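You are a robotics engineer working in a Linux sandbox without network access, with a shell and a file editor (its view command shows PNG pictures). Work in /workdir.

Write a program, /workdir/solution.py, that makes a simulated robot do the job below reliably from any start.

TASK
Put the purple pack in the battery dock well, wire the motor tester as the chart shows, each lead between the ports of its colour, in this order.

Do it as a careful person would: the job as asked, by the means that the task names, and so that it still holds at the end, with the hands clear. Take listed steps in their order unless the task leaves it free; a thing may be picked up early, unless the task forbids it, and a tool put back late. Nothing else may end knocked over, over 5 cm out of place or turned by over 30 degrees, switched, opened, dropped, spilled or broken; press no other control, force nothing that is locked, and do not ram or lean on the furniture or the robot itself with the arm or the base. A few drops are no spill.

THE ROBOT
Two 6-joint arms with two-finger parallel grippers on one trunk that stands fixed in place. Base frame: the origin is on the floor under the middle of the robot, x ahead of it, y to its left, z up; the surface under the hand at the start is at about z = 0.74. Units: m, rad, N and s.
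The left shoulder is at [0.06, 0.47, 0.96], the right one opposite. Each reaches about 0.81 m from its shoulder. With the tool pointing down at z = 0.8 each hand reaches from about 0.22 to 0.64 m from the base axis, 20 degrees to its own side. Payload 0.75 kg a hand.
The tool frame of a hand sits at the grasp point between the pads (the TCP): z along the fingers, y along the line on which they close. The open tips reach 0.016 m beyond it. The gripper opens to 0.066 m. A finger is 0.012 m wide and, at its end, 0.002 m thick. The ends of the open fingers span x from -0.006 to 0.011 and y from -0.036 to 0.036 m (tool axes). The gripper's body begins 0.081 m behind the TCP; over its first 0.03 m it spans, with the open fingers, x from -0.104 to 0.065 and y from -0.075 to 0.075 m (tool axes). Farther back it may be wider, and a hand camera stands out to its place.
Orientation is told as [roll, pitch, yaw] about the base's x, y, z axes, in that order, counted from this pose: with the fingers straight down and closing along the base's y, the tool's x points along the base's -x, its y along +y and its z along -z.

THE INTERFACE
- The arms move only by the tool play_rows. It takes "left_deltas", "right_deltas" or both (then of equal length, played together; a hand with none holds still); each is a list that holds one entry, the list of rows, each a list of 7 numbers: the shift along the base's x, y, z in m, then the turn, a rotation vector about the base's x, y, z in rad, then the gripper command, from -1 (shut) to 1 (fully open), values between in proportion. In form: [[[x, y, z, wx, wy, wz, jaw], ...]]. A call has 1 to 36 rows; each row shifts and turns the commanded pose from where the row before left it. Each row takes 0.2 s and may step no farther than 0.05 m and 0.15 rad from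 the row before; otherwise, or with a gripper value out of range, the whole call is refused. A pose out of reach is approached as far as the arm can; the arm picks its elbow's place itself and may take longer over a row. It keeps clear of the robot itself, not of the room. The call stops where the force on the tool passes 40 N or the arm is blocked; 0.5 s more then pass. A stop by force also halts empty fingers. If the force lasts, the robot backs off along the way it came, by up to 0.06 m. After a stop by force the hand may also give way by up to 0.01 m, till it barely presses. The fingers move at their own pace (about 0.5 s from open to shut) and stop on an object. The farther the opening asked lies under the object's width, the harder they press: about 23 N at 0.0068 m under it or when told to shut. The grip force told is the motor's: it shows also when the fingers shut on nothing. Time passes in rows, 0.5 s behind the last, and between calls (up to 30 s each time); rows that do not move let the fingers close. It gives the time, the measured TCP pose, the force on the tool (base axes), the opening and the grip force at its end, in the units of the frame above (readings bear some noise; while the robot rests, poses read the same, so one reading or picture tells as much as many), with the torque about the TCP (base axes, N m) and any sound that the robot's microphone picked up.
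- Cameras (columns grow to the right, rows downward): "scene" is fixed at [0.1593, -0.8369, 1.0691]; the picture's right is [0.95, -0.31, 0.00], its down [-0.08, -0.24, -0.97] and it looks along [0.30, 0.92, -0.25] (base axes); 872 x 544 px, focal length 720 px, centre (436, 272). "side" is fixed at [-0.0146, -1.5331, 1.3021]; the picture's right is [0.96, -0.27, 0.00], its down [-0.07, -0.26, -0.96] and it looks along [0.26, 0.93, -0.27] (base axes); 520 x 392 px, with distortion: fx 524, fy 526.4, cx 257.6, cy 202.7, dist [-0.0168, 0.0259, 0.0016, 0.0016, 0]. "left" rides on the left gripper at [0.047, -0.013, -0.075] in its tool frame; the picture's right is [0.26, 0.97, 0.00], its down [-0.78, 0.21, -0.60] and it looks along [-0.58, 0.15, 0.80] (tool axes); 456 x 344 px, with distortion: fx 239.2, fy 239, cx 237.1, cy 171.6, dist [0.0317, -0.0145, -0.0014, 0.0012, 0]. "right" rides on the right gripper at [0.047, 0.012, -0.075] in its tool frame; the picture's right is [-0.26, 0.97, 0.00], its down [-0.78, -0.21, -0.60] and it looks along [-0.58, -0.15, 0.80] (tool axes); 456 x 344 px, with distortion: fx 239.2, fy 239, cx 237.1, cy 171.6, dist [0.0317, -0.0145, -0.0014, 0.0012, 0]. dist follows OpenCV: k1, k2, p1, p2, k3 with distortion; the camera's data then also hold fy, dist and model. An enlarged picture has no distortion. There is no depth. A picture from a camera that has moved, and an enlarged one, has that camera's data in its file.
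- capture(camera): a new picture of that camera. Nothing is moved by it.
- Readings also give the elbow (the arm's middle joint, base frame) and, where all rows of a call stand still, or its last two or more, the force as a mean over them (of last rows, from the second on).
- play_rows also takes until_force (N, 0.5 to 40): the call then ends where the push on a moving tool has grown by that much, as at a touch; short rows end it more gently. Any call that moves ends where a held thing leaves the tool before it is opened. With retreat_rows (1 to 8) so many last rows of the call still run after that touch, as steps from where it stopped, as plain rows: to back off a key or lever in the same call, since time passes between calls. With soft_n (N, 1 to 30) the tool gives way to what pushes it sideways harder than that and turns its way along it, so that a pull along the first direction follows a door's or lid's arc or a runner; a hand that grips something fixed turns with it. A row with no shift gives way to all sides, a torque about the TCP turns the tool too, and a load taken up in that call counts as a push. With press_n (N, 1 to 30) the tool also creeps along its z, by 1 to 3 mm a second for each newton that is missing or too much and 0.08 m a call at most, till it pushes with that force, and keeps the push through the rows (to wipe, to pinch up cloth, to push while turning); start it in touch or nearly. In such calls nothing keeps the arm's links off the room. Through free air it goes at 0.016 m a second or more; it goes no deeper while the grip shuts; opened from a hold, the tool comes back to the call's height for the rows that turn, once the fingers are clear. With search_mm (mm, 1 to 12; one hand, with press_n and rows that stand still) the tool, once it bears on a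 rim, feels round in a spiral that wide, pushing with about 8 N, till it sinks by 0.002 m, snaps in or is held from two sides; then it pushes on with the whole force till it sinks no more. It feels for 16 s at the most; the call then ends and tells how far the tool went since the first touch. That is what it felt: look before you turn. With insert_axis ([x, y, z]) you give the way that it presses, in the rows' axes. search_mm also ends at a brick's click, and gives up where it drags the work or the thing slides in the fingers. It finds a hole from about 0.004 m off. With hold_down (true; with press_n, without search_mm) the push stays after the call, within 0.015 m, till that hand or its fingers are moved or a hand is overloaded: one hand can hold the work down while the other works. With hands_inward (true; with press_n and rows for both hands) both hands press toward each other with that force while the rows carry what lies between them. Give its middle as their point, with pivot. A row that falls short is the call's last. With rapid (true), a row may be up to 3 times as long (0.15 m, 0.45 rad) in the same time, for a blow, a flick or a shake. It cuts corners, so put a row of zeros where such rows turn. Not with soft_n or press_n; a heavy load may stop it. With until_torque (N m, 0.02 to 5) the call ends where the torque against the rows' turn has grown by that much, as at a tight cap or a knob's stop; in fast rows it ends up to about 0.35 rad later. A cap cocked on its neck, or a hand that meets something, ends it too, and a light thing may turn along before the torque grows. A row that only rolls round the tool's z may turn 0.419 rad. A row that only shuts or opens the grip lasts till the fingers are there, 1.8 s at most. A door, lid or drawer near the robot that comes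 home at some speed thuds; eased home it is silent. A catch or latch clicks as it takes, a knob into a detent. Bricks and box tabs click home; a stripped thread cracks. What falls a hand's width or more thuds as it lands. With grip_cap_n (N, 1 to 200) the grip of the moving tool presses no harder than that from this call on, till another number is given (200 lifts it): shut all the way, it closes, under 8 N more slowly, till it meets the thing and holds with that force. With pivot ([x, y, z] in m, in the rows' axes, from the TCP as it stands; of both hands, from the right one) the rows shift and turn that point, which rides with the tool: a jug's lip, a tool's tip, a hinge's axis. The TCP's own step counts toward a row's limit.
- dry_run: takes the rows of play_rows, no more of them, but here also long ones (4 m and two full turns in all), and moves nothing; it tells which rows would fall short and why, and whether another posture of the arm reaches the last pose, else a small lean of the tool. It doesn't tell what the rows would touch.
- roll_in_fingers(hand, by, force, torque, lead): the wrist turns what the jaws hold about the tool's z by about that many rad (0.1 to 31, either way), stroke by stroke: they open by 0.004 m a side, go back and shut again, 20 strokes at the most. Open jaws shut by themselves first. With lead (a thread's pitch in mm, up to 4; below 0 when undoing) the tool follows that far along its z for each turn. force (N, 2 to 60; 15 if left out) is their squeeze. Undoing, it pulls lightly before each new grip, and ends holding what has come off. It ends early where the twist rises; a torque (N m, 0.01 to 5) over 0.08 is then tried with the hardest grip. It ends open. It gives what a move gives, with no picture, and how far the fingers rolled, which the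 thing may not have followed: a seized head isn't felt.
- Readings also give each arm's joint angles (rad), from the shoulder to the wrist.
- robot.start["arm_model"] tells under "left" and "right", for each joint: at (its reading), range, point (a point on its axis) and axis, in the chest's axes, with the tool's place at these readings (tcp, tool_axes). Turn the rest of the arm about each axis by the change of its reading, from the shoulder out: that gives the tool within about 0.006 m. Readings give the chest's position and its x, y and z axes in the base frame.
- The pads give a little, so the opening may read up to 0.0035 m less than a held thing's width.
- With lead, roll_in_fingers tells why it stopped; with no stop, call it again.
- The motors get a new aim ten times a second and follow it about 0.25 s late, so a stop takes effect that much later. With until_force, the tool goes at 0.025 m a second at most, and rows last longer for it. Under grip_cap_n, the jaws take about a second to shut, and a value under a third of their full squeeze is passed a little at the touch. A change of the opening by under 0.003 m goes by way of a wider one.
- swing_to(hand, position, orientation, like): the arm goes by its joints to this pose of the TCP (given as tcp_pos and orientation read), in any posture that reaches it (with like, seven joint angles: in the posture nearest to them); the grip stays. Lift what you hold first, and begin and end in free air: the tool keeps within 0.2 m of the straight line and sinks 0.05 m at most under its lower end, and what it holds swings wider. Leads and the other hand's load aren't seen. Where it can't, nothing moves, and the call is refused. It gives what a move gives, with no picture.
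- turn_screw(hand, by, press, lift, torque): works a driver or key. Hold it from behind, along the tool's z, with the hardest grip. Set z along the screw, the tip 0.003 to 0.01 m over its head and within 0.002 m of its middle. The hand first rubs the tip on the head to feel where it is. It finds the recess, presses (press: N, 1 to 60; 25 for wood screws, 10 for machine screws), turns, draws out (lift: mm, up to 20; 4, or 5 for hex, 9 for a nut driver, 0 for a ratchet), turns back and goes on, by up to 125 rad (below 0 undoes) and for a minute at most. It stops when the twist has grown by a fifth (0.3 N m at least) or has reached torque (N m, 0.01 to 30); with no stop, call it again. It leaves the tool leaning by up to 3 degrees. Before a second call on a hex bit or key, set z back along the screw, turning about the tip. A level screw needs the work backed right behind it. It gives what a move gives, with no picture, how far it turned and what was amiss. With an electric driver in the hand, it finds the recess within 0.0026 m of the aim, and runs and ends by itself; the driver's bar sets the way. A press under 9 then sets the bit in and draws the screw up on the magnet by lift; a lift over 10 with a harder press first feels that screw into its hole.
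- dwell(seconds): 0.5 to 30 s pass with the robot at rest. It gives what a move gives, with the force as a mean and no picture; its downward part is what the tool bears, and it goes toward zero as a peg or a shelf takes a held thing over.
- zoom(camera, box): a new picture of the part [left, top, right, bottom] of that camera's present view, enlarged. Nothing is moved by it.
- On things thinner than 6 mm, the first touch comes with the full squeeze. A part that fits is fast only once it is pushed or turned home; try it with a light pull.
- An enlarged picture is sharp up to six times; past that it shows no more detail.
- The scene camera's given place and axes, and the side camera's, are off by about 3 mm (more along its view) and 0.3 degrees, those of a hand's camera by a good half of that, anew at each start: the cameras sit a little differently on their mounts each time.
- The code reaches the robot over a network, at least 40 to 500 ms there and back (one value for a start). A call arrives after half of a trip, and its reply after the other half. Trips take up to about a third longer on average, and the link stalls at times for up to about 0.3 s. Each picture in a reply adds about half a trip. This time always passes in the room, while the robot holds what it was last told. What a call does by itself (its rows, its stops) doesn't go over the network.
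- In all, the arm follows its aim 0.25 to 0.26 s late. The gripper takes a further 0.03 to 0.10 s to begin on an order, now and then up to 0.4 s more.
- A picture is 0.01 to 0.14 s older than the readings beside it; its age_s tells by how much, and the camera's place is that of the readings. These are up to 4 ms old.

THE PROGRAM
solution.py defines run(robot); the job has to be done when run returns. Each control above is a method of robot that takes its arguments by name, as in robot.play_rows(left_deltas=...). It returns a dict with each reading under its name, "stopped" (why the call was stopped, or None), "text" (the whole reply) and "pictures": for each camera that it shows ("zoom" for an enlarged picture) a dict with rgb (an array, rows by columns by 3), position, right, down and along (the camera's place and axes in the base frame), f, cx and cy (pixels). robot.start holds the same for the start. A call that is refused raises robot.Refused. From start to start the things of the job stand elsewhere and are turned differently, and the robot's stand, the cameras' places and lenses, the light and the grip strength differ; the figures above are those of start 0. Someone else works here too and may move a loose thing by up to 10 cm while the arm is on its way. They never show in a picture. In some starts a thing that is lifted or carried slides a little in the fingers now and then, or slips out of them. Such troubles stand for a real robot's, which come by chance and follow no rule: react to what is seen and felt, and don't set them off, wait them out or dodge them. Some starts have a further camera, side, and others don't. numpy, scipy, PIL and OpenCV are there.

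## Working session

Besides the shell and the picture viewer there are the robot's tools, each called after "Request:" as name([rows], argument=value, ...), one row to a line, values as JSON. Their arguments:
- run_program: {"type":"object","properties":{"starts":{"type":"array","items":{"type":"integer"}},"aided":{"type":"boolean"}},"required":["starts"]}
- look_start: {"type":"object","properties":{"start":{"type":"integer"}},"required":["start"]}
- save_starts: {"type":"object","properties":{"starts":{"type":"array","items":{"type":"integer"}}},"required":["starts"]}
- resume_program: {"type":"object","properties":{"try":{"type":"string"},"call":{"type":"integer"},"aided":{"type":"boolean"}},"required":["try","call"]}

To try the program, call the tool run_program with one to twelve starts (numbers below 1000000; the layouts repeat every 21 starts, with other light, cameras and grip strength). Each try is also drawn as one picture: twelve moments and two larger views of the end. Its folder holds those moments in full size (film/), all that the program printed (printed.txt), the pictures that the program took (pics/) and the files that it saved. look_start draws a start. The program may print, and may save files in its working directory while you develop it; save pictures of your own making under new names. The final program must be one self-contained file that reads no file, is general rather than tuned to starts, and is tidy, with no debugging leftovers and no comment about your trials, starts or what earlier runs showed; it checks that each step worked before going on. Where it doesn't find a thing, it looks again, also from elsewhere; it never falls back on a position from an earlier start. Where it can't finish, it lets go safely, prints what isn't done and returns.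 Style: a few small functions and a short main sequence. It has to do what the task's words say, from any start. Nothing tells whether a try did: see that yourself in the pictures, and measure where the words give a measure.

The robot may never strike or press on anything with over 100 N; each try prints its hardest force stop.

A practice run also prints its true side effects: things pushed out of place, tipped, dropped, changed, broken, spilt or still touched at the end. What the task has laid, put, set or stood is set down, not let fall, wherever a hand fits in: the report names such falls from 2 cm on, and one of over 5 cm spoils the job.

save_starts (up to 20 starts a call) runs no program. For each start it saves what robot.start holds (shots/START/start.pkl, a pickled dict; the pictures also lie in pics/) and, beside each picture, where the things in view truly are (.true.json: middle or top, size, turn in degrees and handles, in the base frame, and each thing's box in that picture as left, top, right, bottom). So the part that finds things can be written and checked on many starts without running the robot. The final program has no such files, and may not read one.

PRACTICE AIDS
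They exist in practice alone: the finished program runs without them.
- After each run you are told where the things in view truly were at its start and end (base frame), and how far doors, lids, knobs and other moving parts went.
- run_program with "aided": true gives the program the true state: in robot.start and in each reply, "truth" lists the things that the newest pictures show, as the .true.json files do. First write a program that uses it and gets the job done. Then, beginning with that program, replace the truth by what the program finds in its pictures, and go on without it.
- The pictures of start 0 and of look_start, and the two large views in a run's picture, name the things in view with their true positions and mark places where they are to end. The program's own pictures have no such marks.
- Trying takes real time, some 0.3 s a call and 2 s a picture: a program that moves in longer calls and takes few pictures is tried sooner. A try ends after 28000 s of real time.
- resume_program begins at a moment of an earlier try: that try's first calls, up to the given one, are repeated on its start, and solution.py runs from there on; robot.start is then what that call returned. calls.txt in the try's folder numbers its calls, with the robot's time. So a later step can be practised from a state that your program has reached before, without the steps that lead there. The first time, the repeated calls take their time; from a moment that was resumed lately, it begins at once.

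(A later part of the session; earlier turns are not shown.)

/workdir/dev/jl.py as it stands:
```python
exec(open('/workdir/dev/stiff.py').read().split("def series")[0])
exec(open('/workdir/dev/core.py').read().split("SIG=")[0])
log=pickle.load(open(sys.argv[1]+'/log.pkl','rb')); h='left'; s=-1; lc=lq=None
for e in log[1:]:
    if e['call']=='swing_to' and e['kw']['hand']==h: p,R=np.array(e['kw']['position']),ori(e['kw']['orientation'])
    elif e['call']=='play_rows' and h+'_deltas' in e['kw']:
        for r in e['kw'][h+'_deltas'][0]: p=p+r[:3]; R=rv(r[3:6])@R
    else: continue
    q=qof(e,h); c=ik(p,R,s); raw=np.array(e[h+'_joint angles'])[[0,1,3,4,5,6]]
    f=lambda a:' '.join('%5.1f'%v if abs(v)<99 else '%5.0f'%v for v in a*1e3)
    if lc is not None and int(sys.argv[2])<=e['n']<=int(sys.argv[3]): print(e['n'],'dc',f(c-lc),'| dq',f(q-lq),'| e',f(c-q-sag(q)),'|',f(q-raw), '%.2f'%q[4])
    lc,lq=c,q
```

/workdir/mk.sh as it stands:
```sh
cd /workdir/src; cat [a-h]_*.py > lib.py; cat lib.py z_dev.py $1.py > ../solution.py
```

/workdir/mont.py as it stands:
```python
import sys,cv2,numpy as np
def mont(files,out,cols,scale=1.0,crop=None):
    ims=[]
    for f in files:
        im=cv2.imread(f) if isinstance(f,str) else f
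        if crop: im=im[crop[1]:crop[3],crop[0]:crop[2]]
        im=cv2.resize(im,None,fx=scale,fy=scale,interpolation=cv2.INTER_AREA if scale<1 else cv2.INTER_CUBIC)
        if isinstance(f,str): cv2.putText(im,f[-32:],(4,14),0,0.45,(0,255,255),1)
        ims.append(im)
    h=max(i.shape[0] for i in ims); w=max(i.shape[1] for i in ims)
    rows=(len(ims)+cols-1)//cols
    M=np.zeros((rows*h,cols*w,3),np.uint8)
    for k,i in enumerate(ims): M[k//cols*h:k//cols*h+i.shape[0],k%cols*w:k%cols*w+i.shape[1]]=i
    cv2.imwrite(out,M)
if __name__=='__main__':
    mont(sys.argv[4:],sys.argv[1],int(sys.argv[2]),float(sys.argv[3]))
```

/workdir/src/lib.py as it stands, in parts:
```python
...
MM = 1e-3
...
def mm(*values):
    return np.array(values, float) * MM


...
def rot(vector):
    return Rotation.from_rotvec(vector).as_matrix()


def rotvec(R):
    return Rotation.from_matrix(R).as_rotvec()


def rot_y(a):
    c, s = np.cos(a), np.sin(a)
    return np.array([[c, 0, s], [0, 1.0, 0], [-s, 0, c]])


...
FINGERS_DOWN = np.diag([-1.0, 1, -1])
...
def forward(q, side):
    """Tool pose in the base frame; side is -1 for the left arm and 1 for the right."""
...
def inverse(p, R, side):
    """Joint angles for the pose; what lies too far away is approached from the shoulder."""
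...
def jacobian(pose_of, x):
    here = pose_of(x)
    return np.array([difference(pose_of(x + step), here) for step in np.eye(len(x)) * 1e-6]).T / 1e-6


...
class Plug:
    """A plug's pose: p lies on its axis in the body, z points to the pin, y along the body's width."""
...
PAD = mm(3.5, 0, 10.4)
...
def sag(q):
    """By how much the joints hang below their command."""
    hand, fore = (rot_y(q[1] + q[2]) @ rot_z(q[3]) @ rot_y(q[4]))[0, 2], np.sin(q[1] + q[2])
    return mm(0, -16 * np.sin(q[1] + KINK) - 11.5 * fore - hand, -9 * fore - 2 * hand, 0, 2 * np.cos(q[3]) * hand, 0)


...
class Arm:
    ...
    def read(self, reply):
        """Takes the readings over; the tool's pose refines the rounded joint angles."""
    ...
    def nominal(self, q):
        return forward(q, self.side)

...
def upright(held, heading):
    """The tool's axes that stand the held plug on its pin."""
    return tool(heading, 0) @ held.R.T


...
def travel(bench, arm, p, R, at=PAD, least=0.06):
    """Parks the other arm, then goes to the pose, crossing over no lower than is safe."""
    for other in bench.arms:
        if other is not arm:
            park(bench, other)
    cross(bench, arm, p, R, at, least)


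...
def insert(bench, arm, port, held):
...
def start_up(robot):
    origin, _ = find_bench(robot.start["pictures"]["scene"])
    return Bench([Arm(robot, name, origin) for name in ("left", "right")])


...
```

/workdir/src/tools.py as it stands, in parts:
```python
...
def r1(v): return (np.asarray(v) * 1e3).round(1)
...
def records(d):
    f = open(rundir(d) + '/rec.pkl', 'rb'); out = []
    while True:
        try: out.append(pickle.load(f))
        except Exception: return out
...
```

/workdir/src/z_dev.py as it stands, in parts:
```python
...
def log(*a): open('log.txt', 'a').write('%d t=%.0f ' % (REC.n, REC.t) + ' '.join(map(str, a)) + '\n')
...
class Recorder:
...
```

```bash
cd /workdir/src; cat > t_quant.py <<'E'
from tools import *
R=[r for r in records('015_1') if r['kind']=='call']; aim=None; out=[]
for r in R:
    if r['name']=='swing_to' and r['kw']['hand']=='left': aim=np.array(r['kw']['position']),Rotation.from_euler('xyz',r['kw']['orientation']).as_matrix()@FINGERS_DOWN
    if 'left_deltas' in r['kw']:
        for row in r['kw']['left_deltas'][0]: aim=aim[0]+row[:3],rot(row[3:6])@aim[1]
        c=r['r']; out.append((r['n'],aim,np.array(c['left_tcp_pos']),np.array(c['left_orientation']),np.delete(c['left_joint angles'],2)))
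pq=None
for n,aim,p,o,q in out[1:60]:
    e=Rotation.from_matrix(aim[1]@FINGERS_DOWN).as_euler('xyz')
    print(n,r1(aim[0]),r1(e),'|',r1(p),r1(o),'| dq',pq is not None and r1(q-pq).astype(int)); pq=q
E
python3 t_quant.py
```

```text
5 [590.5 183.4 880.6] [ -15.7 -859.6   10.7] | [583.5 184.3 868.2] [   7. -837.  -10.] | dq False
6 [590.5 183.8 880.5] [ -13.7 -859.5   10.7] | [583.8 184.1 868.3] [   7. -837.  -12.] | dq [ 0  0 -2 -2  0  0]
7 [590.5 184.2 880.5] [ -11.7 -859.4   10.7] | [584.  184.6 868.1] [   8. -837.  -10.] | dq [ 0  1  0 -1  4  3]
8 [590.5 184.6 880.5] [  -9.7 -859.3   10.7] | [584.1 184.6 868.2] [   9. -839.  -10.] | dq [0 0 0 0 0 0]
9 [590.4 185.  880.5] [  -7.8 -859.2   10.6] | [584.9 185.5 868.4] [   9. -841.   -9.] | dq [-2  0  0 -6  0  4]
10 [590.4 185.4 880.4] [  -5.8 -859.    10.6] | [584.3 187.6 868. ] [  18. -836.   -7.] | dq [ 0  0 -2  9 10 -7]
11 [590.4 185.8 880.4] [  -3.8 -858.9   10.6] | [584.4 187.6 868. ] [  18. -838.   -7.] | dq [0 0 0 0 0 0]
12 [590.4 186.2 880.4] [  -1.8 -858.8   10.6] | [584.5 187.6 868.1] [  19. -838.   -7.] | dq [-1  0  0  0  0  0]
13 [590.4 186.6 880.4] [   0.2 -858.6   10.6] | [584.6 187.6 868.1] [  17. -838.   -7.] | dq [0 0 0 0 0 0]
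14 [590.3 187.  880.4] [   2.2 -858.5   10.6] | [584.8 188.6 868.2] [  22. -838.   -5.] | dq [0 0 0 0 6 0]
15 [590.3 187.4 880.3] [   4.2 -858.5   10.7] | [585.2 188.7 868.7] [  19. -840.   -2.] | dq [ 0  0 -2 -5  0  7]
16 [590.3 187.8 880.3] [   6.2 -858.3   10.7] | [585.3 188.7 868.7] [  21. -841.   -2.] | dq [ 0  0  0 -2  0  0]
17 [590.3 187.4 880.3] [   4.2 -858.5   10.7] | [585.3 188.6 868.7] [  21. -841.   -2.] | dq [0 0 0 0 0 0]
18 [590.3 187.  880.4] [   2.2 -858.5   10.6] | [585.4 188.6 868.7] [  21. -841.   -2.] | dq [0 2 0 0 0 0]
19 [590.4 186.6 880.4] [   0.2 -858.6   10.6] | [585.4 188.6 868.8] [  21. -841.   -2.] | dq [0 0 0 0 0 0]
20 [590.4 186.2 880.4] [  -1.8 -858.8   10.6] | [585.5 188.5 868.8] [  21. -841.   -2.] | dq [0 0 0 0 0 0]
21 [590.4 185.8 880.4] [  -3.8 -858.9   10.6] | [585.1 186.4 868.3] [  10. -838.   -2.] | dq [  0   0  -1   7 -11  -5]
22 [590.4 185.4 880.4] [  -5.8 -859.    10.6] | [585.2 185.9 868.3] [   9. -838.   -2.] | dq [ 0  0  0  0 -2  0]
23 [590.4 185.  880.5] [  -7.8 -859.2   10.6] | [585.2 185.9 868.2] [   7. -838.   -2.] | dq [0 0 0 2 0 0]
24 [590.5 184.6 880.5] [  -9.7 -859.3   10.7] | [585.3 185.9 868.2] [   7. -838.   -2.] | dq [0 0 0 0 0 0]
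25 [590.5 184.2 880.5] [ -11.7 -859.4   10.7] | [585.3 186.1 868.3] [   9. -838.   -2.] | dq [0 0 0 0 2 0]
26 [590.5 183.8 880.5] [ -13.7 -859.5   10.7] | [585.3 186.2 868.2] [   9. -838.    0.] | dq [ 0  0 -2  3  0 -4]
27 [590.5 183.4 880.6] [ -15.7 -859.6   10.7] | [586.1 184.9 868.7] [   5. -840.   -7.] | dq [ 0  0  0 -5 -7  0]
28 [590.5 183.  880.6] [ -17.7 -859.8   10.6] | [586.1 184.9 868.7] [   5. -840.   -7.] | dq [0 0 0 0 0 0]
29 [590.3 182.9 880.3] [ -17.2 -857.8    9.8] | [586.2 184.9 868.7] [   5. -840.   -7.] | dq [0 0 0 0 0 0]
30 [590.  182.9 880. ] [ -16.6 -855.8    8.8] | [586.1 184.9 868.5] [   6. -840.   -5.] | dq [0 0 0 2 0 0]
31 [589.7 182.9 879.7] [ -16.1 -853.8    8. ] | [585.2 184.9 867.6] [   3. -834.   -4.] | dq [ 0  2  0 12  0 -9]
32 [589.5 182.9 879.4] [ -15.6 -851.8    7.1] | [585.3 184.9 867.6] [   3. -834.   -4.] | dq [0 0 0 0 0 0]
33 [589.2 182.8 879.1] [ -15.2 -849.8    6.3] | [585.5 184.9 867.8] [   3. -834.   -4.] | dq [ 0  0 -2 -3  0  0]
34 [588.9 182.8 878.8] [ -14.7 -847.8    5.4] | [584.8 184.7 867. ] [   3. -829.   -4.] | dq [  0   0   0  12   0 -10]
35 [588.7 182.7 878.5] [ -14.2 -845.9    4.6] | [584.6 184.6 866.7] [   2. -827.   -2.] | dq [ 0  0  0  5  0 -2]
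36 [588.4 182.7 878.2] [ -13.8 -843.9    3.7] | [584.7 184.6 866.7] [   2. -827.   -2.] | dq [0 0 0 0 0 0]
37 [588.2 182.7 877.9] [ -13.3 -841.9    2.9] | [584.2 184.5 866.4] [   9. -824.  -14.] | dq [  0   0   0   5   0 -14]
38 [587.9 182.6 877.6] [ -12.8 -839.9    2. ] | [584.2 184.3 866.4] [   9. -824.  -14.] | dq [ 0  0  0  0 -2  0]
39 [587.6 182.6 877.3] [ -12.5 -837.9    1.2] | [583.2 184.1 865.1] [   9. -817.  -16.] | dq [  0   0   0  18   0 -15]
40 [587.4 182.5 877. ] [ -12.1 -835.9    0.4] | [583.2 184.1 865.1] [   7. -815.  -14.] | dq [0 0 0 0 0 0]
41 [587.6 182.6 877.3] [ -12.5 -837.9    1.2] | [583.3 184.1 865. ] [   9. -815.  -14.] | dq [0 0 0 0 0 0]
42 [587.9 182.6 877.6] [ -12.8 -839.9    2. ] | [583.6 184.1 865.4] [  10. -819.  -18.] | dq [ 0  0  0 -5  0  1]
43 [588.2 182.7 877.9] [ -13.3 -841.9    2.9] | [583.7 184.1 865.4] [  10. -819.  -18.] | dq [ 0  0 -2  0  0  0]
44 [588.4 182.7 878.2] [ -13.8 -843.9    3.7] | [583.7 184.1 865.4] [   9. -819.  -18.] | dq [-2  0  0  0  0  2]
45 [588.7 182.7 878.5] [ -14.2 -845.9    4.6] | [583.8 184.1 865.3] [   9. -819.  -18.] | dq [0 0 0 0 0 0]
46 [588.9 182.8 878.8] [ -14.7 -847.8    5.4] | [584.7 184.3 866.7] [   0. -827.   -3.] | dq [  0   0   0 -16   0  23]
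47 [589.2 182.8 879.1] [ -15.2 -849.8    6.3] | [584.8 184.3 866.7] [   0. -827.   -3.] | dq [0 0 0 0 0 0]
48 [589.5 182.9 879.4] [ -15.6 -851.8    7.1] | [585.5 184.  867.4] [   2. -831.   -7.] | dq [ 0  0  0 -9  0  5]
49 [589.7 182.9 879.7] [ -16.1 -853.8    8. ] | [586.  184.1 867.9] [   5. -834.   -9.] | dq [ 0  0  0 -7  0  5]
50 [590.  182.9 880. ] [ -16.6 -855.8    8.8] | [586.  184.1 867.9] [   5. -834.   -9.] | dq [0 0 0 0 0 0]
51 [590.3 182.9 880.3] [ -17.2 -857.8    9.8] | [586.  184.1 867.8] [   5. -834.   -9.] | dq [0 0 0 0 0 0]
52 [590.5 183.  880.6] [ -17.7 -859.8   10.6] | [586.  184.1 867.8] [   5. -834.   -9.] | dq [0 2 0 0 0 0]
53 [589.9 183.4 879.6] [ -15.4 -857.8    8.8] | [586.1 184.1 867.6] [   4. -834.   -9.] | dq [ 0  0  0  0 -1  0]
54 [589.4 183.9 878.7] [ -13.1 -855.8    7.1] | [586.5 183.8 868. ] [   0. -837.   -5.] | dq [ 0  0  0 -7 -2  9]
55 [588.8 184.3 877.8] [ -10.8 -853.8    5.3] | [586.8 183.9 868.5] [  -2. -839.   -4.] | dq [ 0  0  2 -3 -2  3]
56 [588.2 184.7 876.8] [  -8.5 -851.8    3.6] | [586.1 184.8 867. ] [   3. -838.   -8.] | dq [ 0  0  2 -2  2  0]
57 [587.6 185.2 875.9] [  -6.2 -849.9    1.9] | [585.3 185.8 866.1] [  11. -836.  -12.] | dq [ 0  0  5 -4  2  2]
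58 [587.  185.6 875. ] [  -3.9 -847.9    0.2] | [585.5 185.8 866.2] [  11. -838.  -12.] | dq [ 0  0  0 -5  0  4]
59 [586.4 186.1 874. ] [  -1.7 -845.9   -1.5] | [584.8 186.6 864.8] [  12. -838.  -14.] | dq [ 0  0  5 -7 -4  7]
60 [585.8 186.5 873.1] [   0.6 -843.8   -3.2] | [583.1 186.7 862.4] [  14. -825.  -16.] | dq [  0   0   2  19   2 -16]
61 [585.2 187.  872.2] [   2.8 -841.8   -4.9] | [583.2 186.8 862.4] [  16. -827.  -19.] | dq [ 0  0  0 -3  0  0]
62 [584.6 187.4 871.3] [   5.1 -839.8   -6.5] | [582.6 187.6 861.5] [  18. -827.  -18.] | dq [ 0  0  5 -7 -2  9]
63 [584.  187.9 870.4] [   7.3 -837.8   -8.2] | [582.6 187.6 861.3] [  17. -829.  -19.] | dq [ 0  0  2 -5 -2  7]
```

```bash
cd /workdir/src; cat > t_quant2.py <<'E'
exec(open('t_quant.py').read().split('pq=None')[0])
p0=out[1]
for n,aim,p,o,q in out[1:]:
    R=Rotation.from_euler('xyz',o).as_matrix()@FINGERS_DOWN; R0=Rotation.from_euler('xyz',p0[3]).as_matrix()@FINGERS_DOWN
    if n>=53 and n<78 or n>=103: print(n,'cmd',r1(aim[0]-p0[1][0]),r1(rotvec(aim[1]@p0[1][1].T)),'is',r1(p-p0[2]),r1(rotvec(R@R0.T)),'wrist',r1(aim[0]-.1997*aim[1][:,2]-p+.1997*R[:,2]),(q*1e3).astype(int))
E
python3 t_quant2.py; grep -rn "round" /workdir/dev/*.md 2>/dev/null | head; ls /workdir/dev | head -80
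```

```text
53 cmd [-0.6  0.  -1. ] [ 0.2  1.8 -1.6] is [ 2.6 -0.2 -0.6] [-2.   3.  -1.2] wrist [0.6 0.5 8.5] [  646   627  1532 -1091   524  1492]
54 cmd [-1.1  0.5 -1.9] [ 1.7  3.8 -1.6] is [ 3.  -0.5 -0.2] [-4.7  0.  -0.2] wrist [0.4 0.9 7.9] [  646   627  1532 -1098   522  1501]
55 cmd [-1.7  0.9 -2.8] [ 3.2  5.8 -1.6] is [ 3.3 -0.4  0.3] [-6.  -2.  -0.7] wrist [0.  0.7 7.1] [  646   627  1534 -1101   520  1504]
56 cmd [-2.3  1.3 -3.8] [ 4.7  7.8 -1.6] is [ 2.6  0.5 -1.2] [-2.7 -1.  -1. ] wrist [0.2 0.4 7.8] [  646   627  1536 -1103   522  1504]
57 cmd [-2.9  1.8 -4.7] [ 6.2  9.8 -1.6] is [ 1.8  1.5 -2.1] [2.7 1.  1. ] wrist [0.4 0.8 7.8] [  646   627  1541 -1107   524  1506]
58 cmd [-3.5  2.2 -5.6] [ 7.7 11.8 -1.6] is [ 2.   1.5 -2. ] [ 2.7 -1.   1. ] wrist [0.2 1.  7.4] [  646   627  1541 -1112   524  1510]
59 cmd [-4.1  2.7 -6.6] [ 9.2 13.8 -1.6] is [ 1.3  2.3 -3.4] [ 3.3 -1.  -0.3] wrist [0.5 0.4 8.1] [  646   627  1546 -1119   520  1517]
60 cmd [-4.7  3.1 -7.5] [10.7 15.8 -1.6] is [-0.4  2.4 -5.8] [ 4.9 11.9 -0.8] wrist [0.2 0.6 8. ] [  646   627  1548 -1100   522  1501]
61 cmd [-5.3  3.6 -8.4] [12.2 17.8 -1.6] is [-0.3  2.5 -5.8] [ 6.2  9.9 -2.3] wrist [-0.   0.7  7.7] [  646   627  1548 -1103   522  1501]
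62 cmd [-5.9  4.  -9.3] [13.7 19.8 -1.6] is [-0.9  3.3 -6.7] [7.5 9.9 0.1] wrist [0.3 0.7 8. ] [  646   627  1553 -1110   520  1510]
63 cmd [ -6.5   4.5 -10.2] [15.2 21.8 -1.6] is [-0.9  3.3 -6.9] [ 6.8  7.9 -1.6] wrist [0.2 0.6 7.9] [  646   627  1555 -1115   518  1517]
64 cmd [ -7.1   4.9 -11.2] [16.7 23.8 -1.6] is [-2.7  4.  -8.9] [ 7.7 17.9 -0.9] wrist [0.3 0.4 7.7] [  646   627  1557 -1100   518  1503]
65 cmd [ -6.5   4.5 -10.2] [15.2 21.8 -1.6] is [-3.2  4.4 -9.4] [ 9.9 21.8 -2.7] wrist [ 0.6 -0.2  8.3] [  646   627  1557 -1093   522  1494]
66 cmd [-5.9  4.  -9.3] [13.7 19.8 -1.6] is [-2.7  4.4 -9. ] [11.1 17.8 -1.2] wrist [ 1.  -0.1  9.1] [  646   627  1557 -1101   520  1501]
67 cmd [-5.3  3.6 -8.4] [12.2 17.8 -1.6] is [-2.7  4.5 -9. ] [11.1 17.8 -1.2] wrist [ 1.3 -0.4  9.7] [  646   627  1557 -1101   520  1501]
68 cmd [-4.7  3.1 -7.5] [10.7 15.8 -1.6] is [-2.8  4.5 -9.1] [11.1 17.8 -2.2] wrist [ 1.8 -0.9 10.4] [  646   627  1557 -1100   520  1499]
69 cmd [-4.1  2.7 -6.6] [ 9.2 13.8 -1.6] is [-2.7  4.6 -9.3] [11.1 19.8  0.8] wrist [ 1.7 -0.7 10.9] [  646   627  1557 -1098   524  1499]
70 cmd [-3.5  2.2 -5.6] [ 7.7 11.8 -1.6] is [-2.3  4.5 -8.8] [ 9.7 16.9  1.3] wrist [ 2.1 -1.  11.6] [  646   627  1557 -1101   524  1504]
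71 cmd [-2.9  1.8 -4.7] [ 6.2  9.8 -1.6] is [-1.6  3.7 -7.8] [ 7.  16.9  1.4] wrist [ 1.7 -0.8 11.1] [  646   627  1552 -1098   524  1501]
72 cmd [-2.3  1.3 -3.8] [ 4.7  7.8 -1.6] is [-1.3  3.4 -6.9] [ 6.3 14.9  0.6] wrist [ 2.  -1.  11.1] [  646   627  1550 -1096   524  1499]
73 cmd [-1.7  0.9 -2.8] [ 3.2  5.8 -1.6] is [-0.9  3.2 -6.5] [ 5.6 12.9  1.9] wrist [ 2.2 -0.9 11.7] [  646   627  1550 -1100   524  1504]
74 cmd [-1.1  0.5 -1.9] [ 1.7  3.8 -1.6] is [-0.3  2.9 -5.7] [ 2.8 12.   2. ] wrist [ 2.1 -1.2 11.7] [  646   627  1546 -1098   524  1503]
75 cmd [-0.6  0.  -1. ] [ 0.2  1.8 -1.6] is [ 1.   2.3 -4.1] [1.4 8.  4.5] wrist [ 1.5 -0.7 11.2] [  646   627  1541 -1096   525  1501]
76 cmd [ 0.  -0.4  0. ] [-1.3 -0.2 -1.6] is [ 1.4  2.1 -3.5] [1.4 8.  4.5] wrist [ 1.5 -0.7 11.3] [  646   627  1539 -1096   525  1499]
77 cmd [-0.2 -0.5 -0.3] [-1.   1.8 -2. ] is [ 1.5  2.  -3.3] [0.1 6.  3. ] wrist [ 1.7 -1.1 11.4] [  646   627  1539 -1096   525  1501]
103 cmd [ 0.  -0.4  0. ] [-1.3 -0.2 -1.6] is [ 3.1  0.4 -1.3] [-3.3  3.   1.3] wrist [ 0.5 -0.1  9.9] [  644   628  1534 -1096   522  1499]
104 cmd [-0.8 -0.5 -0.9] [-0.3  5.8 -3. ] is [ 3.3  0.4 -1.1] [-6.  -1.   1.3] wrist [ 0.8 -0.5 10.3] [  644   628  1534 -1101   522  1504]
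105 cmd [-1.6 -0.6 -1.8] [ 0.6 11.8 -4.5] is [ 1.2  0.9 -3.6] [ 1.5 15.  -0.5] wrist [ 0.7 -0.2 10.4] [  644   628  1532 -1072   525  1473]
106 cmd [-2.3 -0.7 -2.7] [ 1.5 17.7 -6. ] is [ 1.4  0.8 -3.5] [ 1.5 13.  -2.5] wrist [ 0.9 -0.4 10.6] [  644   628  1532 -1073   524  1473]
107 cmd [-3.1 -0.9 -3.6] [ 2.3 23.7 -7.6] is [ 0.   1.2 -5. ] [ 1.6 26.  -0.5] wrist [ 0.5 -0.6 10.2] [  644   628  1532 -1052   527  1456]
108 cmd [-3.9 -1.  -4.5] [ 3.1 29.6 -9.3] is [-1.2  0.6 -5.9] [ 3.9 31.9 -5.3] wrist [ 0.9 -0.3 10.2] [  644   628  1532 -1035   524  1436]
109 cmd [-4.8 -1.1 -5.4] [  3.8  35.6 -11. ] is [-1.5  1.  -6.9] [ 5.3 37.9 -1.9] wrist [ 0.3  0.  10.3] [  644   628  1532 -1026   527  1429]
ba.py
base.py
common.py
common_old.py
core.py
core_old.py
e1.py
e2.py
e3.py
e4.py
e5.py
e6.py
e7.py
e8.py
e9.py
jl.py
kin.py
loc.py
old13
stiff.py
stiff2.py
t_bench.py
ut.py
views.pkl
```

```bash
cd /workdir/src; cat > x3.py <<'E'
def run(robot):
    robot = Recorder(robot); bench = start_up(robot)
    held = Plug('blue', PAD, rot_y(np.radians(48))); arm = bench.arms[0]; arm.opening = 0.012
    travel(bench, arm, mm(48, 282, 90), upright(held, 0), at=held.tip, least=.09)
    q0 = arm.q
    def go(d):
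        arm.command = arm.command + np.array(d) * MM; p, R = arm.aim = arm.nominal(arm.command)
        arm.read(robot.swing_to(hand=arm.name, position=p.tolist(), orientation=Rotation.from_matrix(R @ FINGERS_DOWN).as_euler("xyz").tolist(), like=np.insert(arm.command, 2, 0).tolist()))
        log(r1(arm.command - q0), r1(arm.q - q0), r1(arm.command - arm.q))
    for d in ([0, 0, 0, 0, 2, 0], [0, 0, 0, 4, 0, -4], [0, 0, 2.5, 0, 0, 0]):
        log('==', d)
        for s in (1, -1):
            for k in range(10): go(np.array(d) * s)
    print(arm.reply['text'])
E
sh ../mk.sh x3
```

```text
(no output)
```

Request:
run_program(starts=[1], aided=true)

```text
start 1: the program ran to its end; ended at 52 s after 64 calls; force stops 0; side effects: none; picture: runs/016_start1/film.png
truly, at the start (base frame, m): purple pack middle [0.521, -0.236, 0.752], turned -72.0 degrees; battery dock well top [0.542, -0.102, 0.744], turned -90.0 degrees; blue lead middle [0.454, 0.181, 0.743]; blue plug middle [0.442, 0.296, 0.746], turned 6.0 degrees; blue plug middle [0.457, 0.064, 0.746], turned -175.0 degrees; yellow lead middle [0.44, -0.174, 0.743]; yellow plug middle [0.428, -0.058, 0.746], turned 4.0 degrees; yellow plug middle [0.446, -0.29, 0.746], turned -176.0 degrees; orange lead middle [0.395, 0.206, 0.743]; orange plug middle [0.384, 0.322, 0.746], turned 3.0 degrees; orange plug middle [0.401, 0.089, 0.746], turned -176.0 degrees; white lead middle [0.341, -0.053, 0.743]; white plug middle [0.293, 0.05, 0.744], turned 23.0 degrees; white plug middle [0.383, -0.159, 0.744], turned -157.0 degrees; red lead middle [0.395, 0.309, 0.745]; red plug middle [0.387, 0.42, 0.746], turned 11.0 degrees
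truly, at the end (base frame, m): purple pack middle [0.521, -0.236, 0.752], turned -72.0 degrees; battery dock well top [0.542, -0.102, 0.744], turned -90.0 degrees; blue lead middle [0.454, 0.181, 0.743]; blue plug middle [0.442, 0.296, 0.746], turned 6.0 degrees; blue plug middle [0.457, 0.064, 0.746], turned -175.0 degrees; yellow lead middle [0.44, -0.174, 0.743]; yellow plug middle [0.428, -0.058, 0.746], turned 4.0 degrees; yellow plug middle [0.446, -0.29, 0.746], turned -176.0 degrees; orange lead middle [0.395, 0.206, 0.743]; orange plug middle [0.384, 0.322, 0.746], turned 3.0 degrees; orange plug middle [0.401, 0.089, 0.746], turned -176.0 degrees; white lead middle [0.341, -0.053, 0.743]; white plug middle [0.293, 0.05, 0.744], turned 23.0 degrees; white plug middle [0.383, -0.159, 0.744], turned -157.0 degrees; red lead middle [0.395, 0.309, 0.745]; red plug middle [0.387, 0.42, 0.746], turned 11.0 degrees
t: 52.4
left_tcp_pos: [0.5839, 0.1865, 0.8634]
left_orientation: [0.01, -0.829, -0.012]
left_contact_force: [-3.2, 1.2, 1.1]
left_wrist_torque: [0.0, 0.02, 0.0]
left_finger_gap: 0.0122
left_grip_force: 0.0
left_joint angles: [0.646, 0.627, 0.0, 1.545, -1.101, 0.522, 1.504]
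left_elbow: [0.2371, 0.3333, 1.167]
right_tcp_pos: [0.2711, -0.3612, 1.0308]
right_orientation: [-0.002, 0.0, 0.0]
right_contact_force: [1.4, 0.1, 0.4]
right_wrist_torque: [0.02, -0.03, -0.04]
right_finger_gap: 0.0661
right_grip_force: 0.0
right_joint angles: [0.476, -0.398, 0.0, 2.065, -0.002, 1.475, 0.476]
right_elbow: [0.0062, -0.4975, 1.2578]
chest position: [-0.0002, -0.0001, 0.96]
chest axes: [[1.0, 0.0, 0.0], [0.0, 1.0, 0.0], [0.0, 0.0, 1.0]]
```

```bash
cd /workdir; cut -d' ' -f3- runs/016_start1/log.txt | sed 's/\] \[/|/g' | cut -d'|' -f1,3 | awk -F'|' '{print (NF>1? $2 : $1)}' | paste - - - ; cat runs/016_start1/printed.txt | cut -c1-700; sed -n 1,12p runs/016_start1/calls.txt
```

```text
== [0, 0, 0, 0, 2, 0]	-5.4 -9.1 -18.1 -7.0 -3.7 -2.8]	-5.5 -9.7 -16.7 -7.7 -3.2 -3.2]
-5.4 -9.9 -16.4 -7.0 -1.1 -3.6]	-2.9 -10.8 -15.1 -6.9 3.8 -2.7]	-2.8 -10.8 -14.9 -7.0 5.8 -2.4]
-2.9 -9.9 -15.5 -3.7 0.4 -1.0]	-2.8 -9.8 -15.3 -3.8 2.4 -0.8]	-2.7 -9.8 -15.5 0.3 4.8 0.1]
-3.2 -10.5 -14.0 -6.5 -5.6 2.9]	-3.1 -10.5 -13.8 -6.5 -3.6 3.1]	-3.1 -10.8 -13.2 -6.7 -5.7 3.3]
-3.1 -10.7 -13.2 -6.7 -7.8 3.4]	-3.2 -11.1 -12.5 -6.8 -9.9 3.5]	-2.5 -11.4 -12.1 -12.6 -2.9 9.0]
-2.0 -11.0 -12.8 -8.7 -4.7 8.4]	-2.0 -11.5 -11.8 -9.0 -6.9 8.9]	-2.1 -11.5 -11.4 -9.5 -10.7 8.3]
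-2.6 -12.5 -10.5 -2.2 3.7 -1.1]	-2.2 -12.3 -10.9 -4.2 3.3 -1.1]	-2.3 -12.4 -10.7 -4.1 -0.4 -1.2]
== [0, 0, 0, 4, 0, -4]	-2.2 -12.6 -10.4 -0.1 -0.3 -5.1]	-1.9 -12.5 -10.9 5.8 1.2 -9.4]
-1.8 -12.0 -11.3 -7.0 0.6 1.1]	-1.7 -11.9 -11.4 -2.9 0.7 -2.9]	-1.5 -12.1 -11.2 1.1 0.8 -6.8]
-1.7 -12.2 -11.2 5.5 -2.0 -10.6]	-1.9 -13.8 -8.4 8.5 -4.4 -13.2]	-1.7 -13.2 -9.6 -1.3 4.0 -0.9]
-1.5 -13.2 -9.8 2.8 4.2 -5.0]	-1.9 -13.3 -9.7 8.1 3.8 -9.0]	-1.7 -13.4 -9.9 4.2 4.0 -5.1]
-1.7 -13.5 -10.3 0.4 4.1 -1.3]	-1.4 -13.5 -10.2 -7.3 4.6 4.7]	-1.5 -13.2 -10.7 -13.1 4.5 10.5]
-1.2 -13.9 -9.6 -12.6 -0.6 7.2]	-1.4 -14.2 -8.9 -12.8 -1.2 9.3]	-1.1 -14.2 -9.8 -12.8 0.2 11.6]
-1.1 -14.2 -9.8 -16.8 0.2 15.6]	-1.1 -14.4 -9.1 -24.2 -0.5 22.1]	-0.6 -14.2 -9.3 -8.8 7.4 6.3]
== [0, 0, 2.5, 0, 0, 0]	-1.4 -14.0 -6.5 -11.5 -3.8 5.8]	-1.4 -14.1 -3.9 -8.4 -3.8 3.0]
-1.5 -14.2 -1.7 -2.9 -3.2 -3.3]	-1.5 -14.3 -0.0 1.6 -2.4 -7.6]	-1.0 -14.0 2.1 -12.2 -1.9 3.2]
-0.8 -14.1 1.5 -9.3 -1.7 2.3]	-1.0 -14.5 3.9 -10.1 -5.2 3.7]	-1.0 -14.9 3.0 -3.3 -4.7 -0.5]
-0.9 -14.5 -1.7 3.5 -3.4 -7.3]	-1.1 -14.6 -1.3 -7.4 0.9 5.9]	-1.4 -15.2 -3.1 -7.4 -1.4 7.3]
-0.8 -15.1 -6.0 -13.4 -1.8 13.9]	-0.9 -14.9 -8.5 -2.5 -1.2 3.1]	-1.2 -15.0 -10.8 -7.3 -3.6 5.3]
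-0.8 -15.3 -13.0 -10.9 -4.0 8.6]	-0.8 -15.4 -15.2 -5.2 -3.5 2.4]	-1.1 -15.7 -13.5 -7.5 -5.5 2.6]
-1.7 -15.3 -16.0 -7.6 -3.4 4.3]	-0.9 -15.7 -18.0 -6.4 2.4 3.9]	-0.8 -15.8 -20.0 -5.8 2.4 3.5]
t: 52.4
left_tcp_pos: [0.5839, 0.1865, 0.8634]
left_orientation: [0.01, -0.829, -0.012]
left_contact_force: [-3.2, 1.2, 1.1]
left_wrist_torque: [0.0, 0.02, 0.0]
left_finger_gap: 0.0122
left_grip_force: 0.0
left_joint angles: [0.646, 0.627, 0.0, 1.545, -1.101, 0.522, 1.504]
left_elbow: [0.2371, 0.3333, 1.167]
right_tcp_pos: [0.2711, -0.3612, 1.0308]
right_orientation: [-0.002, 0.0, 0.0]
right_contact_force: [1.4, 0.1, 0.4]
right_wrist_torque: [0.02, -0.03, -0.04]
right_finger_gap: 0.0661
right_grip_force: 0.0
right_joint angles: [0.476, -0.398, 0.0, 2.065, -0.002, 1.475, 0.476]
right_elbow: [0.0062, -0.4975, 1.2578]
chest position: [-0.0002, -0.0001, 0.96]
chest axes: [[1.0, 0.0, 0.0], [0.0, 1.0, 0.0], [0.0, 0.0, 1.0]]
1 1.3 s swing_to
2 2.1 s swing_to
3 4.2 s play_rows
4 7.0 s play_rows
5 7.8 s swing_to
6 8.5 s swing_to
7 9.3 s swing_to
8 10.0 s swing_to
9 10.8 s swing_to
10 11.5 s swing_to
11 12.3 s swing_to
12 13.0 s swing_to
```

```bash
cd /workdir; grep "look" runs/013_start1/log.txt | sed -n 18,60p | cut -c1-120; grep -n "def \|^#" dev/jl.py | head -20
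```

```text
52 t=77     look right pic 18 234 corr [-0.1 -0.1 0.5] at [-71.4 -22.2 212.7] 10/0/15 gap 65.5
54 t=81     look right pic 19 133 corr [0.3 0.4 0.3] at [-120.0 50.3 80.4] 0/42/0 gap 65.5
56 t=85     look right pic 20 350 corr [0.0 0.0 -0.2] at [-218.5 72.8 191.8] 80/-10/-15 gap 65.5
58 t=88     look right pic 21 414 corr [-0.2 -0.3 -0.0] at [-169.2 -115.0 210.4] 90/-10/-1 gap 65.5
60 t=91     look right pic 22 85 corr [-0.4 -0.2 -0.2] at [1.2 -128.5 200.9] 20/0/0 gap 65.5
63 t=102     look left pic 23 221 corr [0.3 1.7 -0.8] at [-259.9 153.5 106.2] 1/0/0 gap 66.2
65 t=105     look left pic 24 94 corr [0.1 -0.0 -0.1] at [-241.7 127.9 68.0] -64/-24/0 gap 25.9
67 t=108     look left pic 25 False corr [0.0 0.0 0.0] at [-244.4 144.1 25.9] -64/-19/1 gap 25.9
73 t=114     look left pic 26 False corr [0.0 0.0 0.0] at [-248.5 149.7 41.0] -66/-20/2 gap 15.1
75 t=118     look left pic 27 70 corr [-0.1 0.0 0.2] at [-79.0 161.1 53.6] 0/5/0 gap 15.0
88 t=131     look left pic 28 37 corr [0.2 -0.4 0.2] at [-98.5 161.7 61.1] 0/5/0 gap 15.2
91 t=138     look left pic 29 26 corr [-0.1 1.0 -0.9] at [46.6 283.0 77.3] 2/47/0 gap 15.2
92 t=138     look left pic 30 False corr [0.0 0.0 0.0] at [46.6 283.0 77.3] 2/47/0 gap 15.2
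94 t=140     look left pic 31 False corr [0.0 0.0 0.0] at [46.5 280.8 64.0] 1/47/-1 gap 15.2
101 t=145     look left pic 32 False corr [0.0 0.0 0.0] at [48.5 279.6 56.5] 1/48/-1 gap 15.2
108 t=150     look left pic 33 False corr [0.0 0.0 0.0] at [48.8 282.2 54.3] 2/46/-2 gap 15.2
117 t=157     look left pic 34 False corr [0.0 0.0 0.0] at [51.0 282.0 54.1] 1/43/-1 gap 15.2
125 t=163     look left pic 35 False corr [0.0 0.0 0.0] at [51.3 282.4 54.1] 2/41/-2 gap 15.2
133 t=169     look left pic 36 False corr [0.0 0.0 0.0] at [51.7 282.6 53.8] 2/42/-2 gap 15.2
142 t=176     look left pic 37 False corr [0.0 0.0 0.0] at [52.1 281.3 55.2] 1/43/-2 gap 15.2
151 t=183     look left pic 38 False corr [0.0 0.0 0.0] at [55.8 281.1 56.2] 2/45/-2 gap 15.2
160 t=190     look left pic 39 False corr [0.0 0.0 0.0] at [49.9 282.3 54.3] 2/46/-2 gap 15.2
169 t=206     look left pic 40 250 corr [0.2 -0.2 0.1] at [-101.8 287.2 220.8] -24/-1/0 gap 66.0
171 t=210     look left pic 41 119 corr [0.1 0.5 -0.1] at [-141.9 291.7 84.1] -8/41/-1 gap 66.0
173 t=215     look left pic 42 287 corr [-0.1 -0.3 -0.2] at [-204.9 151.9 191.9] -54/-1/0 gap 66.0
175 t=218     look left pic 43 293 corr [-0.1 -0.1 0.3] at [-199.4 267.9 202.6] -104/-11/1 gap 66.0
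177 t=220     look left pic 44 304 corr [0.0 -0.2 0.0] at [-199.8 448.7 211.5] -104/-11/1 gap 66.0
179 t=228     look left pic 45 154 corr [0.1 -0.4 0.3] at [-148.2 446.6 184.8] 46/-21/0 gap 66.0
182 t=234     look right pic 46 214 corr [-0.2 0.2 0.5] at [-125.2 -2.3 226.8] 20/2/0 gap 65.5
184 t=237     look right pic 47 133 corr [0.4 0.7 0.4] at [-164.1 0.9 82.0] 10/43/0 gap 65.5
186 t=243     look right pic 48 346 corr [0.2 -0.2 0.0] at [-207.7 28.6 207.9] 90/-8/0 gap 65.5
188 t=245     look right pic 49 311 corr [-0.2 0.1 -0.1] at [-210.9 -152.1 217.4] 100/-8/0 gap 65.5
190 t=249     look right pic 50 125 corr [-0.2 -0.4 -0.3] at [-41.3 -167.0 205.0] 30/2/0 gap 65.5
193 t=258     look left pic 51 182 corr [0.1 0.8 -0.0] at [-172.4 368.6 114.6] -28/0/0 gap 66.0
195 t=262     look left pic 52 74 corr [-0.4 0.2 -0.0] at [-161.4 329.3 50.3] -90/-38/0 gap 25.5
197 t=265     look left pic 53 False corr [0.0 0.0 0.0] at [-168.2 350.5 26.8] -76/-31/26 gap 25.5
210 t=284     look left pic 54 228 corr [-0.0 -0.6 0.0] at [-104.1 288.6 237.8] 3/3/0 gap 65.9
212 t=287     look left pic 55 114 corr [-0.1 0.5 -0.4] at [-140.4 254.9 87.5] 19/44/0 gap 65.9
214 t=291     look left pic 56 283 corr [0.1 -0.0 0.2] at [-207.9 164.9 208.2] -27/3/0 gap 65.9
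216 t=294     look left pic 57 334 corr [0.1 -0.3 0.4] at [-176.6 292.8 220.3] -77/-7/0 gap 65.9
218 t=297     look left pic 58 334 corr [-0.1 -0.1 0.0] at [-175.1 472.6 230.7] -77/-7/1 gap 65.9
220 t=302     look left pic 59 97 corr [0.4 -0.4 0.4] at [-153.9 461.9 203.4] 73/-17/0 gap 65.9
223 t=308     look right pic 60 217 corr [0.3 -0.4 0.2] at [-41.5 -29.2 197.6] 25/0/15 gap 65.5
1:exec(open('/workdir/dev/stiff.py').read().split("def series")[0])
```

```bash
cd /workdir/src; cat > t_quant3.py <<'E'
from tools import *
def series(d,h):
    side=-1 if h=='left' else 1; out=[]; aim=None; prev=None
    for r in records(d):
        if r['kind']!='call' or r['name']=='zoom': continue
        c=r['r']; R=Rotation.from_euler('xyz',c[h+'_orientation']).as_matrix()@FINGERS_DOWN; now=(np.array(c[h+'_tcp_pos']),R,np.delete(c[h+'_joint angles'],2)); mine=False; old=aim
        if r['name']=='swing_to' and r['kw']['hand']==h: aim=np.array(r['kw']['position']),Rotation.from_euler('xyz',r['kw']['orientation']).as_matrix()@FINGERS_DOWN; mine=True
        if h+'_deltas' in r['kw']:
            for row in r['kw'][h+'_deltas'][0]: aim=aim[0]+row[:3],rot(row[3:6])@aim[1]
            mine=True
        if mine and prev is not None and old is not None:
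            cmd=inverse(*aim,side); q=now[2]; J=jacobian(lambda q:forward(q,side),q); lag=cmd-q-sag(q)
            out.append(dict(n=r['n'],aim=aim,old=old,prev=prev,now=now,w=-J[3:,3:]@lag[3:],lag=lag,J=J,big=np.abs(q-prev[2]).max()>.1,run=d))
        prev=now
    return out
if __name__=='__main__':
    D=[x for d,h in (('014_1','left'),('014_1','right'),('015_1','left'),('016_1','left')) for x in series(d,h) if not x['big']]
    W=np.array([x['w'] for x in D]); print(len(D),r1(W.mean(0)),r1(W.std(0))); W=W-W.mean(0)
    eul=lambda R:Rotation.from_matrix(R@FINGERS_DOWN).as_euler('xyz')
    reps=dict(euler=eul,rotvec=lambda R:rotvec(R@FINGERS_DOWN),rv2=rotvec,quat=lambda R:Rotation.from_matrix(R).as_quat(canonical=True),mat=lambda R:R.ravel())
    cands={}
    for k,f in reps.items():
        cands[k+' cmd']=[f(x['aim'][1]) for x in D]; cands[k+' prev']=[f(x['prev'][1]) for x in D]; cands[k+' diff']=[f(x['aim'][1])-f(x['prev'][1]) for x in D]
    cands['base d']=[rotvec(x['aim'][1]@x['prev'][1].T) for x in D]; cands['tool d']=[rotvec(x['prev'][1].T@x['aim'][1]) for x in D]
    cands['step']=[rotvec(x['aim'][1]@x['old'][1].T) for x in D]
    res=[]
    for k,v in cands.items():
        v=np.array(v)
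        for i in range(v.shape[1]):
            for per in np.geomspace(.003,.03,600):
                z=np.exp(2j*np.pi*v[:,i]/per); c=(z-z.mean())@W/len(W)/W.std(0); res.append((np.linalg.norm(c),k,i,per,np.abs(c).round(2),np.angle(c).round(1)))
    res.sort(key=lambda r:-r[0]); seen=set()
    for r in res:
        if r[1:3] not in seen and len(seen)<14: seen.add(r[1:3]); print('%.2f %s %d %.4f'%r[:4],*r[4:])
E
python3 t_quant3.py
```

```text
240 [-0.7  2.9  0.7] [3.1 3.4 3.5]
0.39 mat prev 3 0.0293 [0.21 0.14 0.3 ] [ 2.8 -3.  -0.2]
0.38 step 1 0.0097 [0.17 0.29 0.17] [-2.2 -1.7  0.7]
0.35 euler prev 2 0.0299 [0.18 0.14 0.27] [-3.1  2.5 -0.1]
0.35 mat diff 1 0.0121 [0.09 0.06 0.33] [ 1.5 -1.6  1.6]
0.35 quat prev 0 0.0164 [0.12 0.1  0.31] [ 2.7  2.7 -0.6]
0.34 base d 2 0.0118 [0.1  0.05 0.33] [-1.5  1.7 -1.6]
0.34 rotvec prev 2 0.0282 [0.12 0.1  0.3 ] [-2.7 -2.9  0.4]
0.33 quat prev 1 0.0119 [0.15 0.19 0.23] [ 2.2  2.1 -0.6]
0.32 rv2 prev 0 0.0294 [0.14 0.1  0.27] [ 2.7  3.  -0.3]
0.32 mat diff 7 0.0205 [0.24 0.18 0.11] [0.4 0.4 1.8]
0.32 mat diff 3 0.0158 [0.23 0.2  0.07] [ 0.8  0.9 -2.5]
0.31 euler diff 0 0.0300 [0.23 0.18 0.12] [0.4 0.3 2. ]
0.30 mat prev 2 0.0289 [0.1  0.17 0.23] [ 1.8  1.5 -1.5]
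0.30 euler cmd 2 0.0285 [0.14 0.03 0.27] [-0.7 -0.8  1.8]
```

```bash
cd /workdir/src; python3 see.py 013_1 29-34 3 1.2
```

```text
(no output)
```

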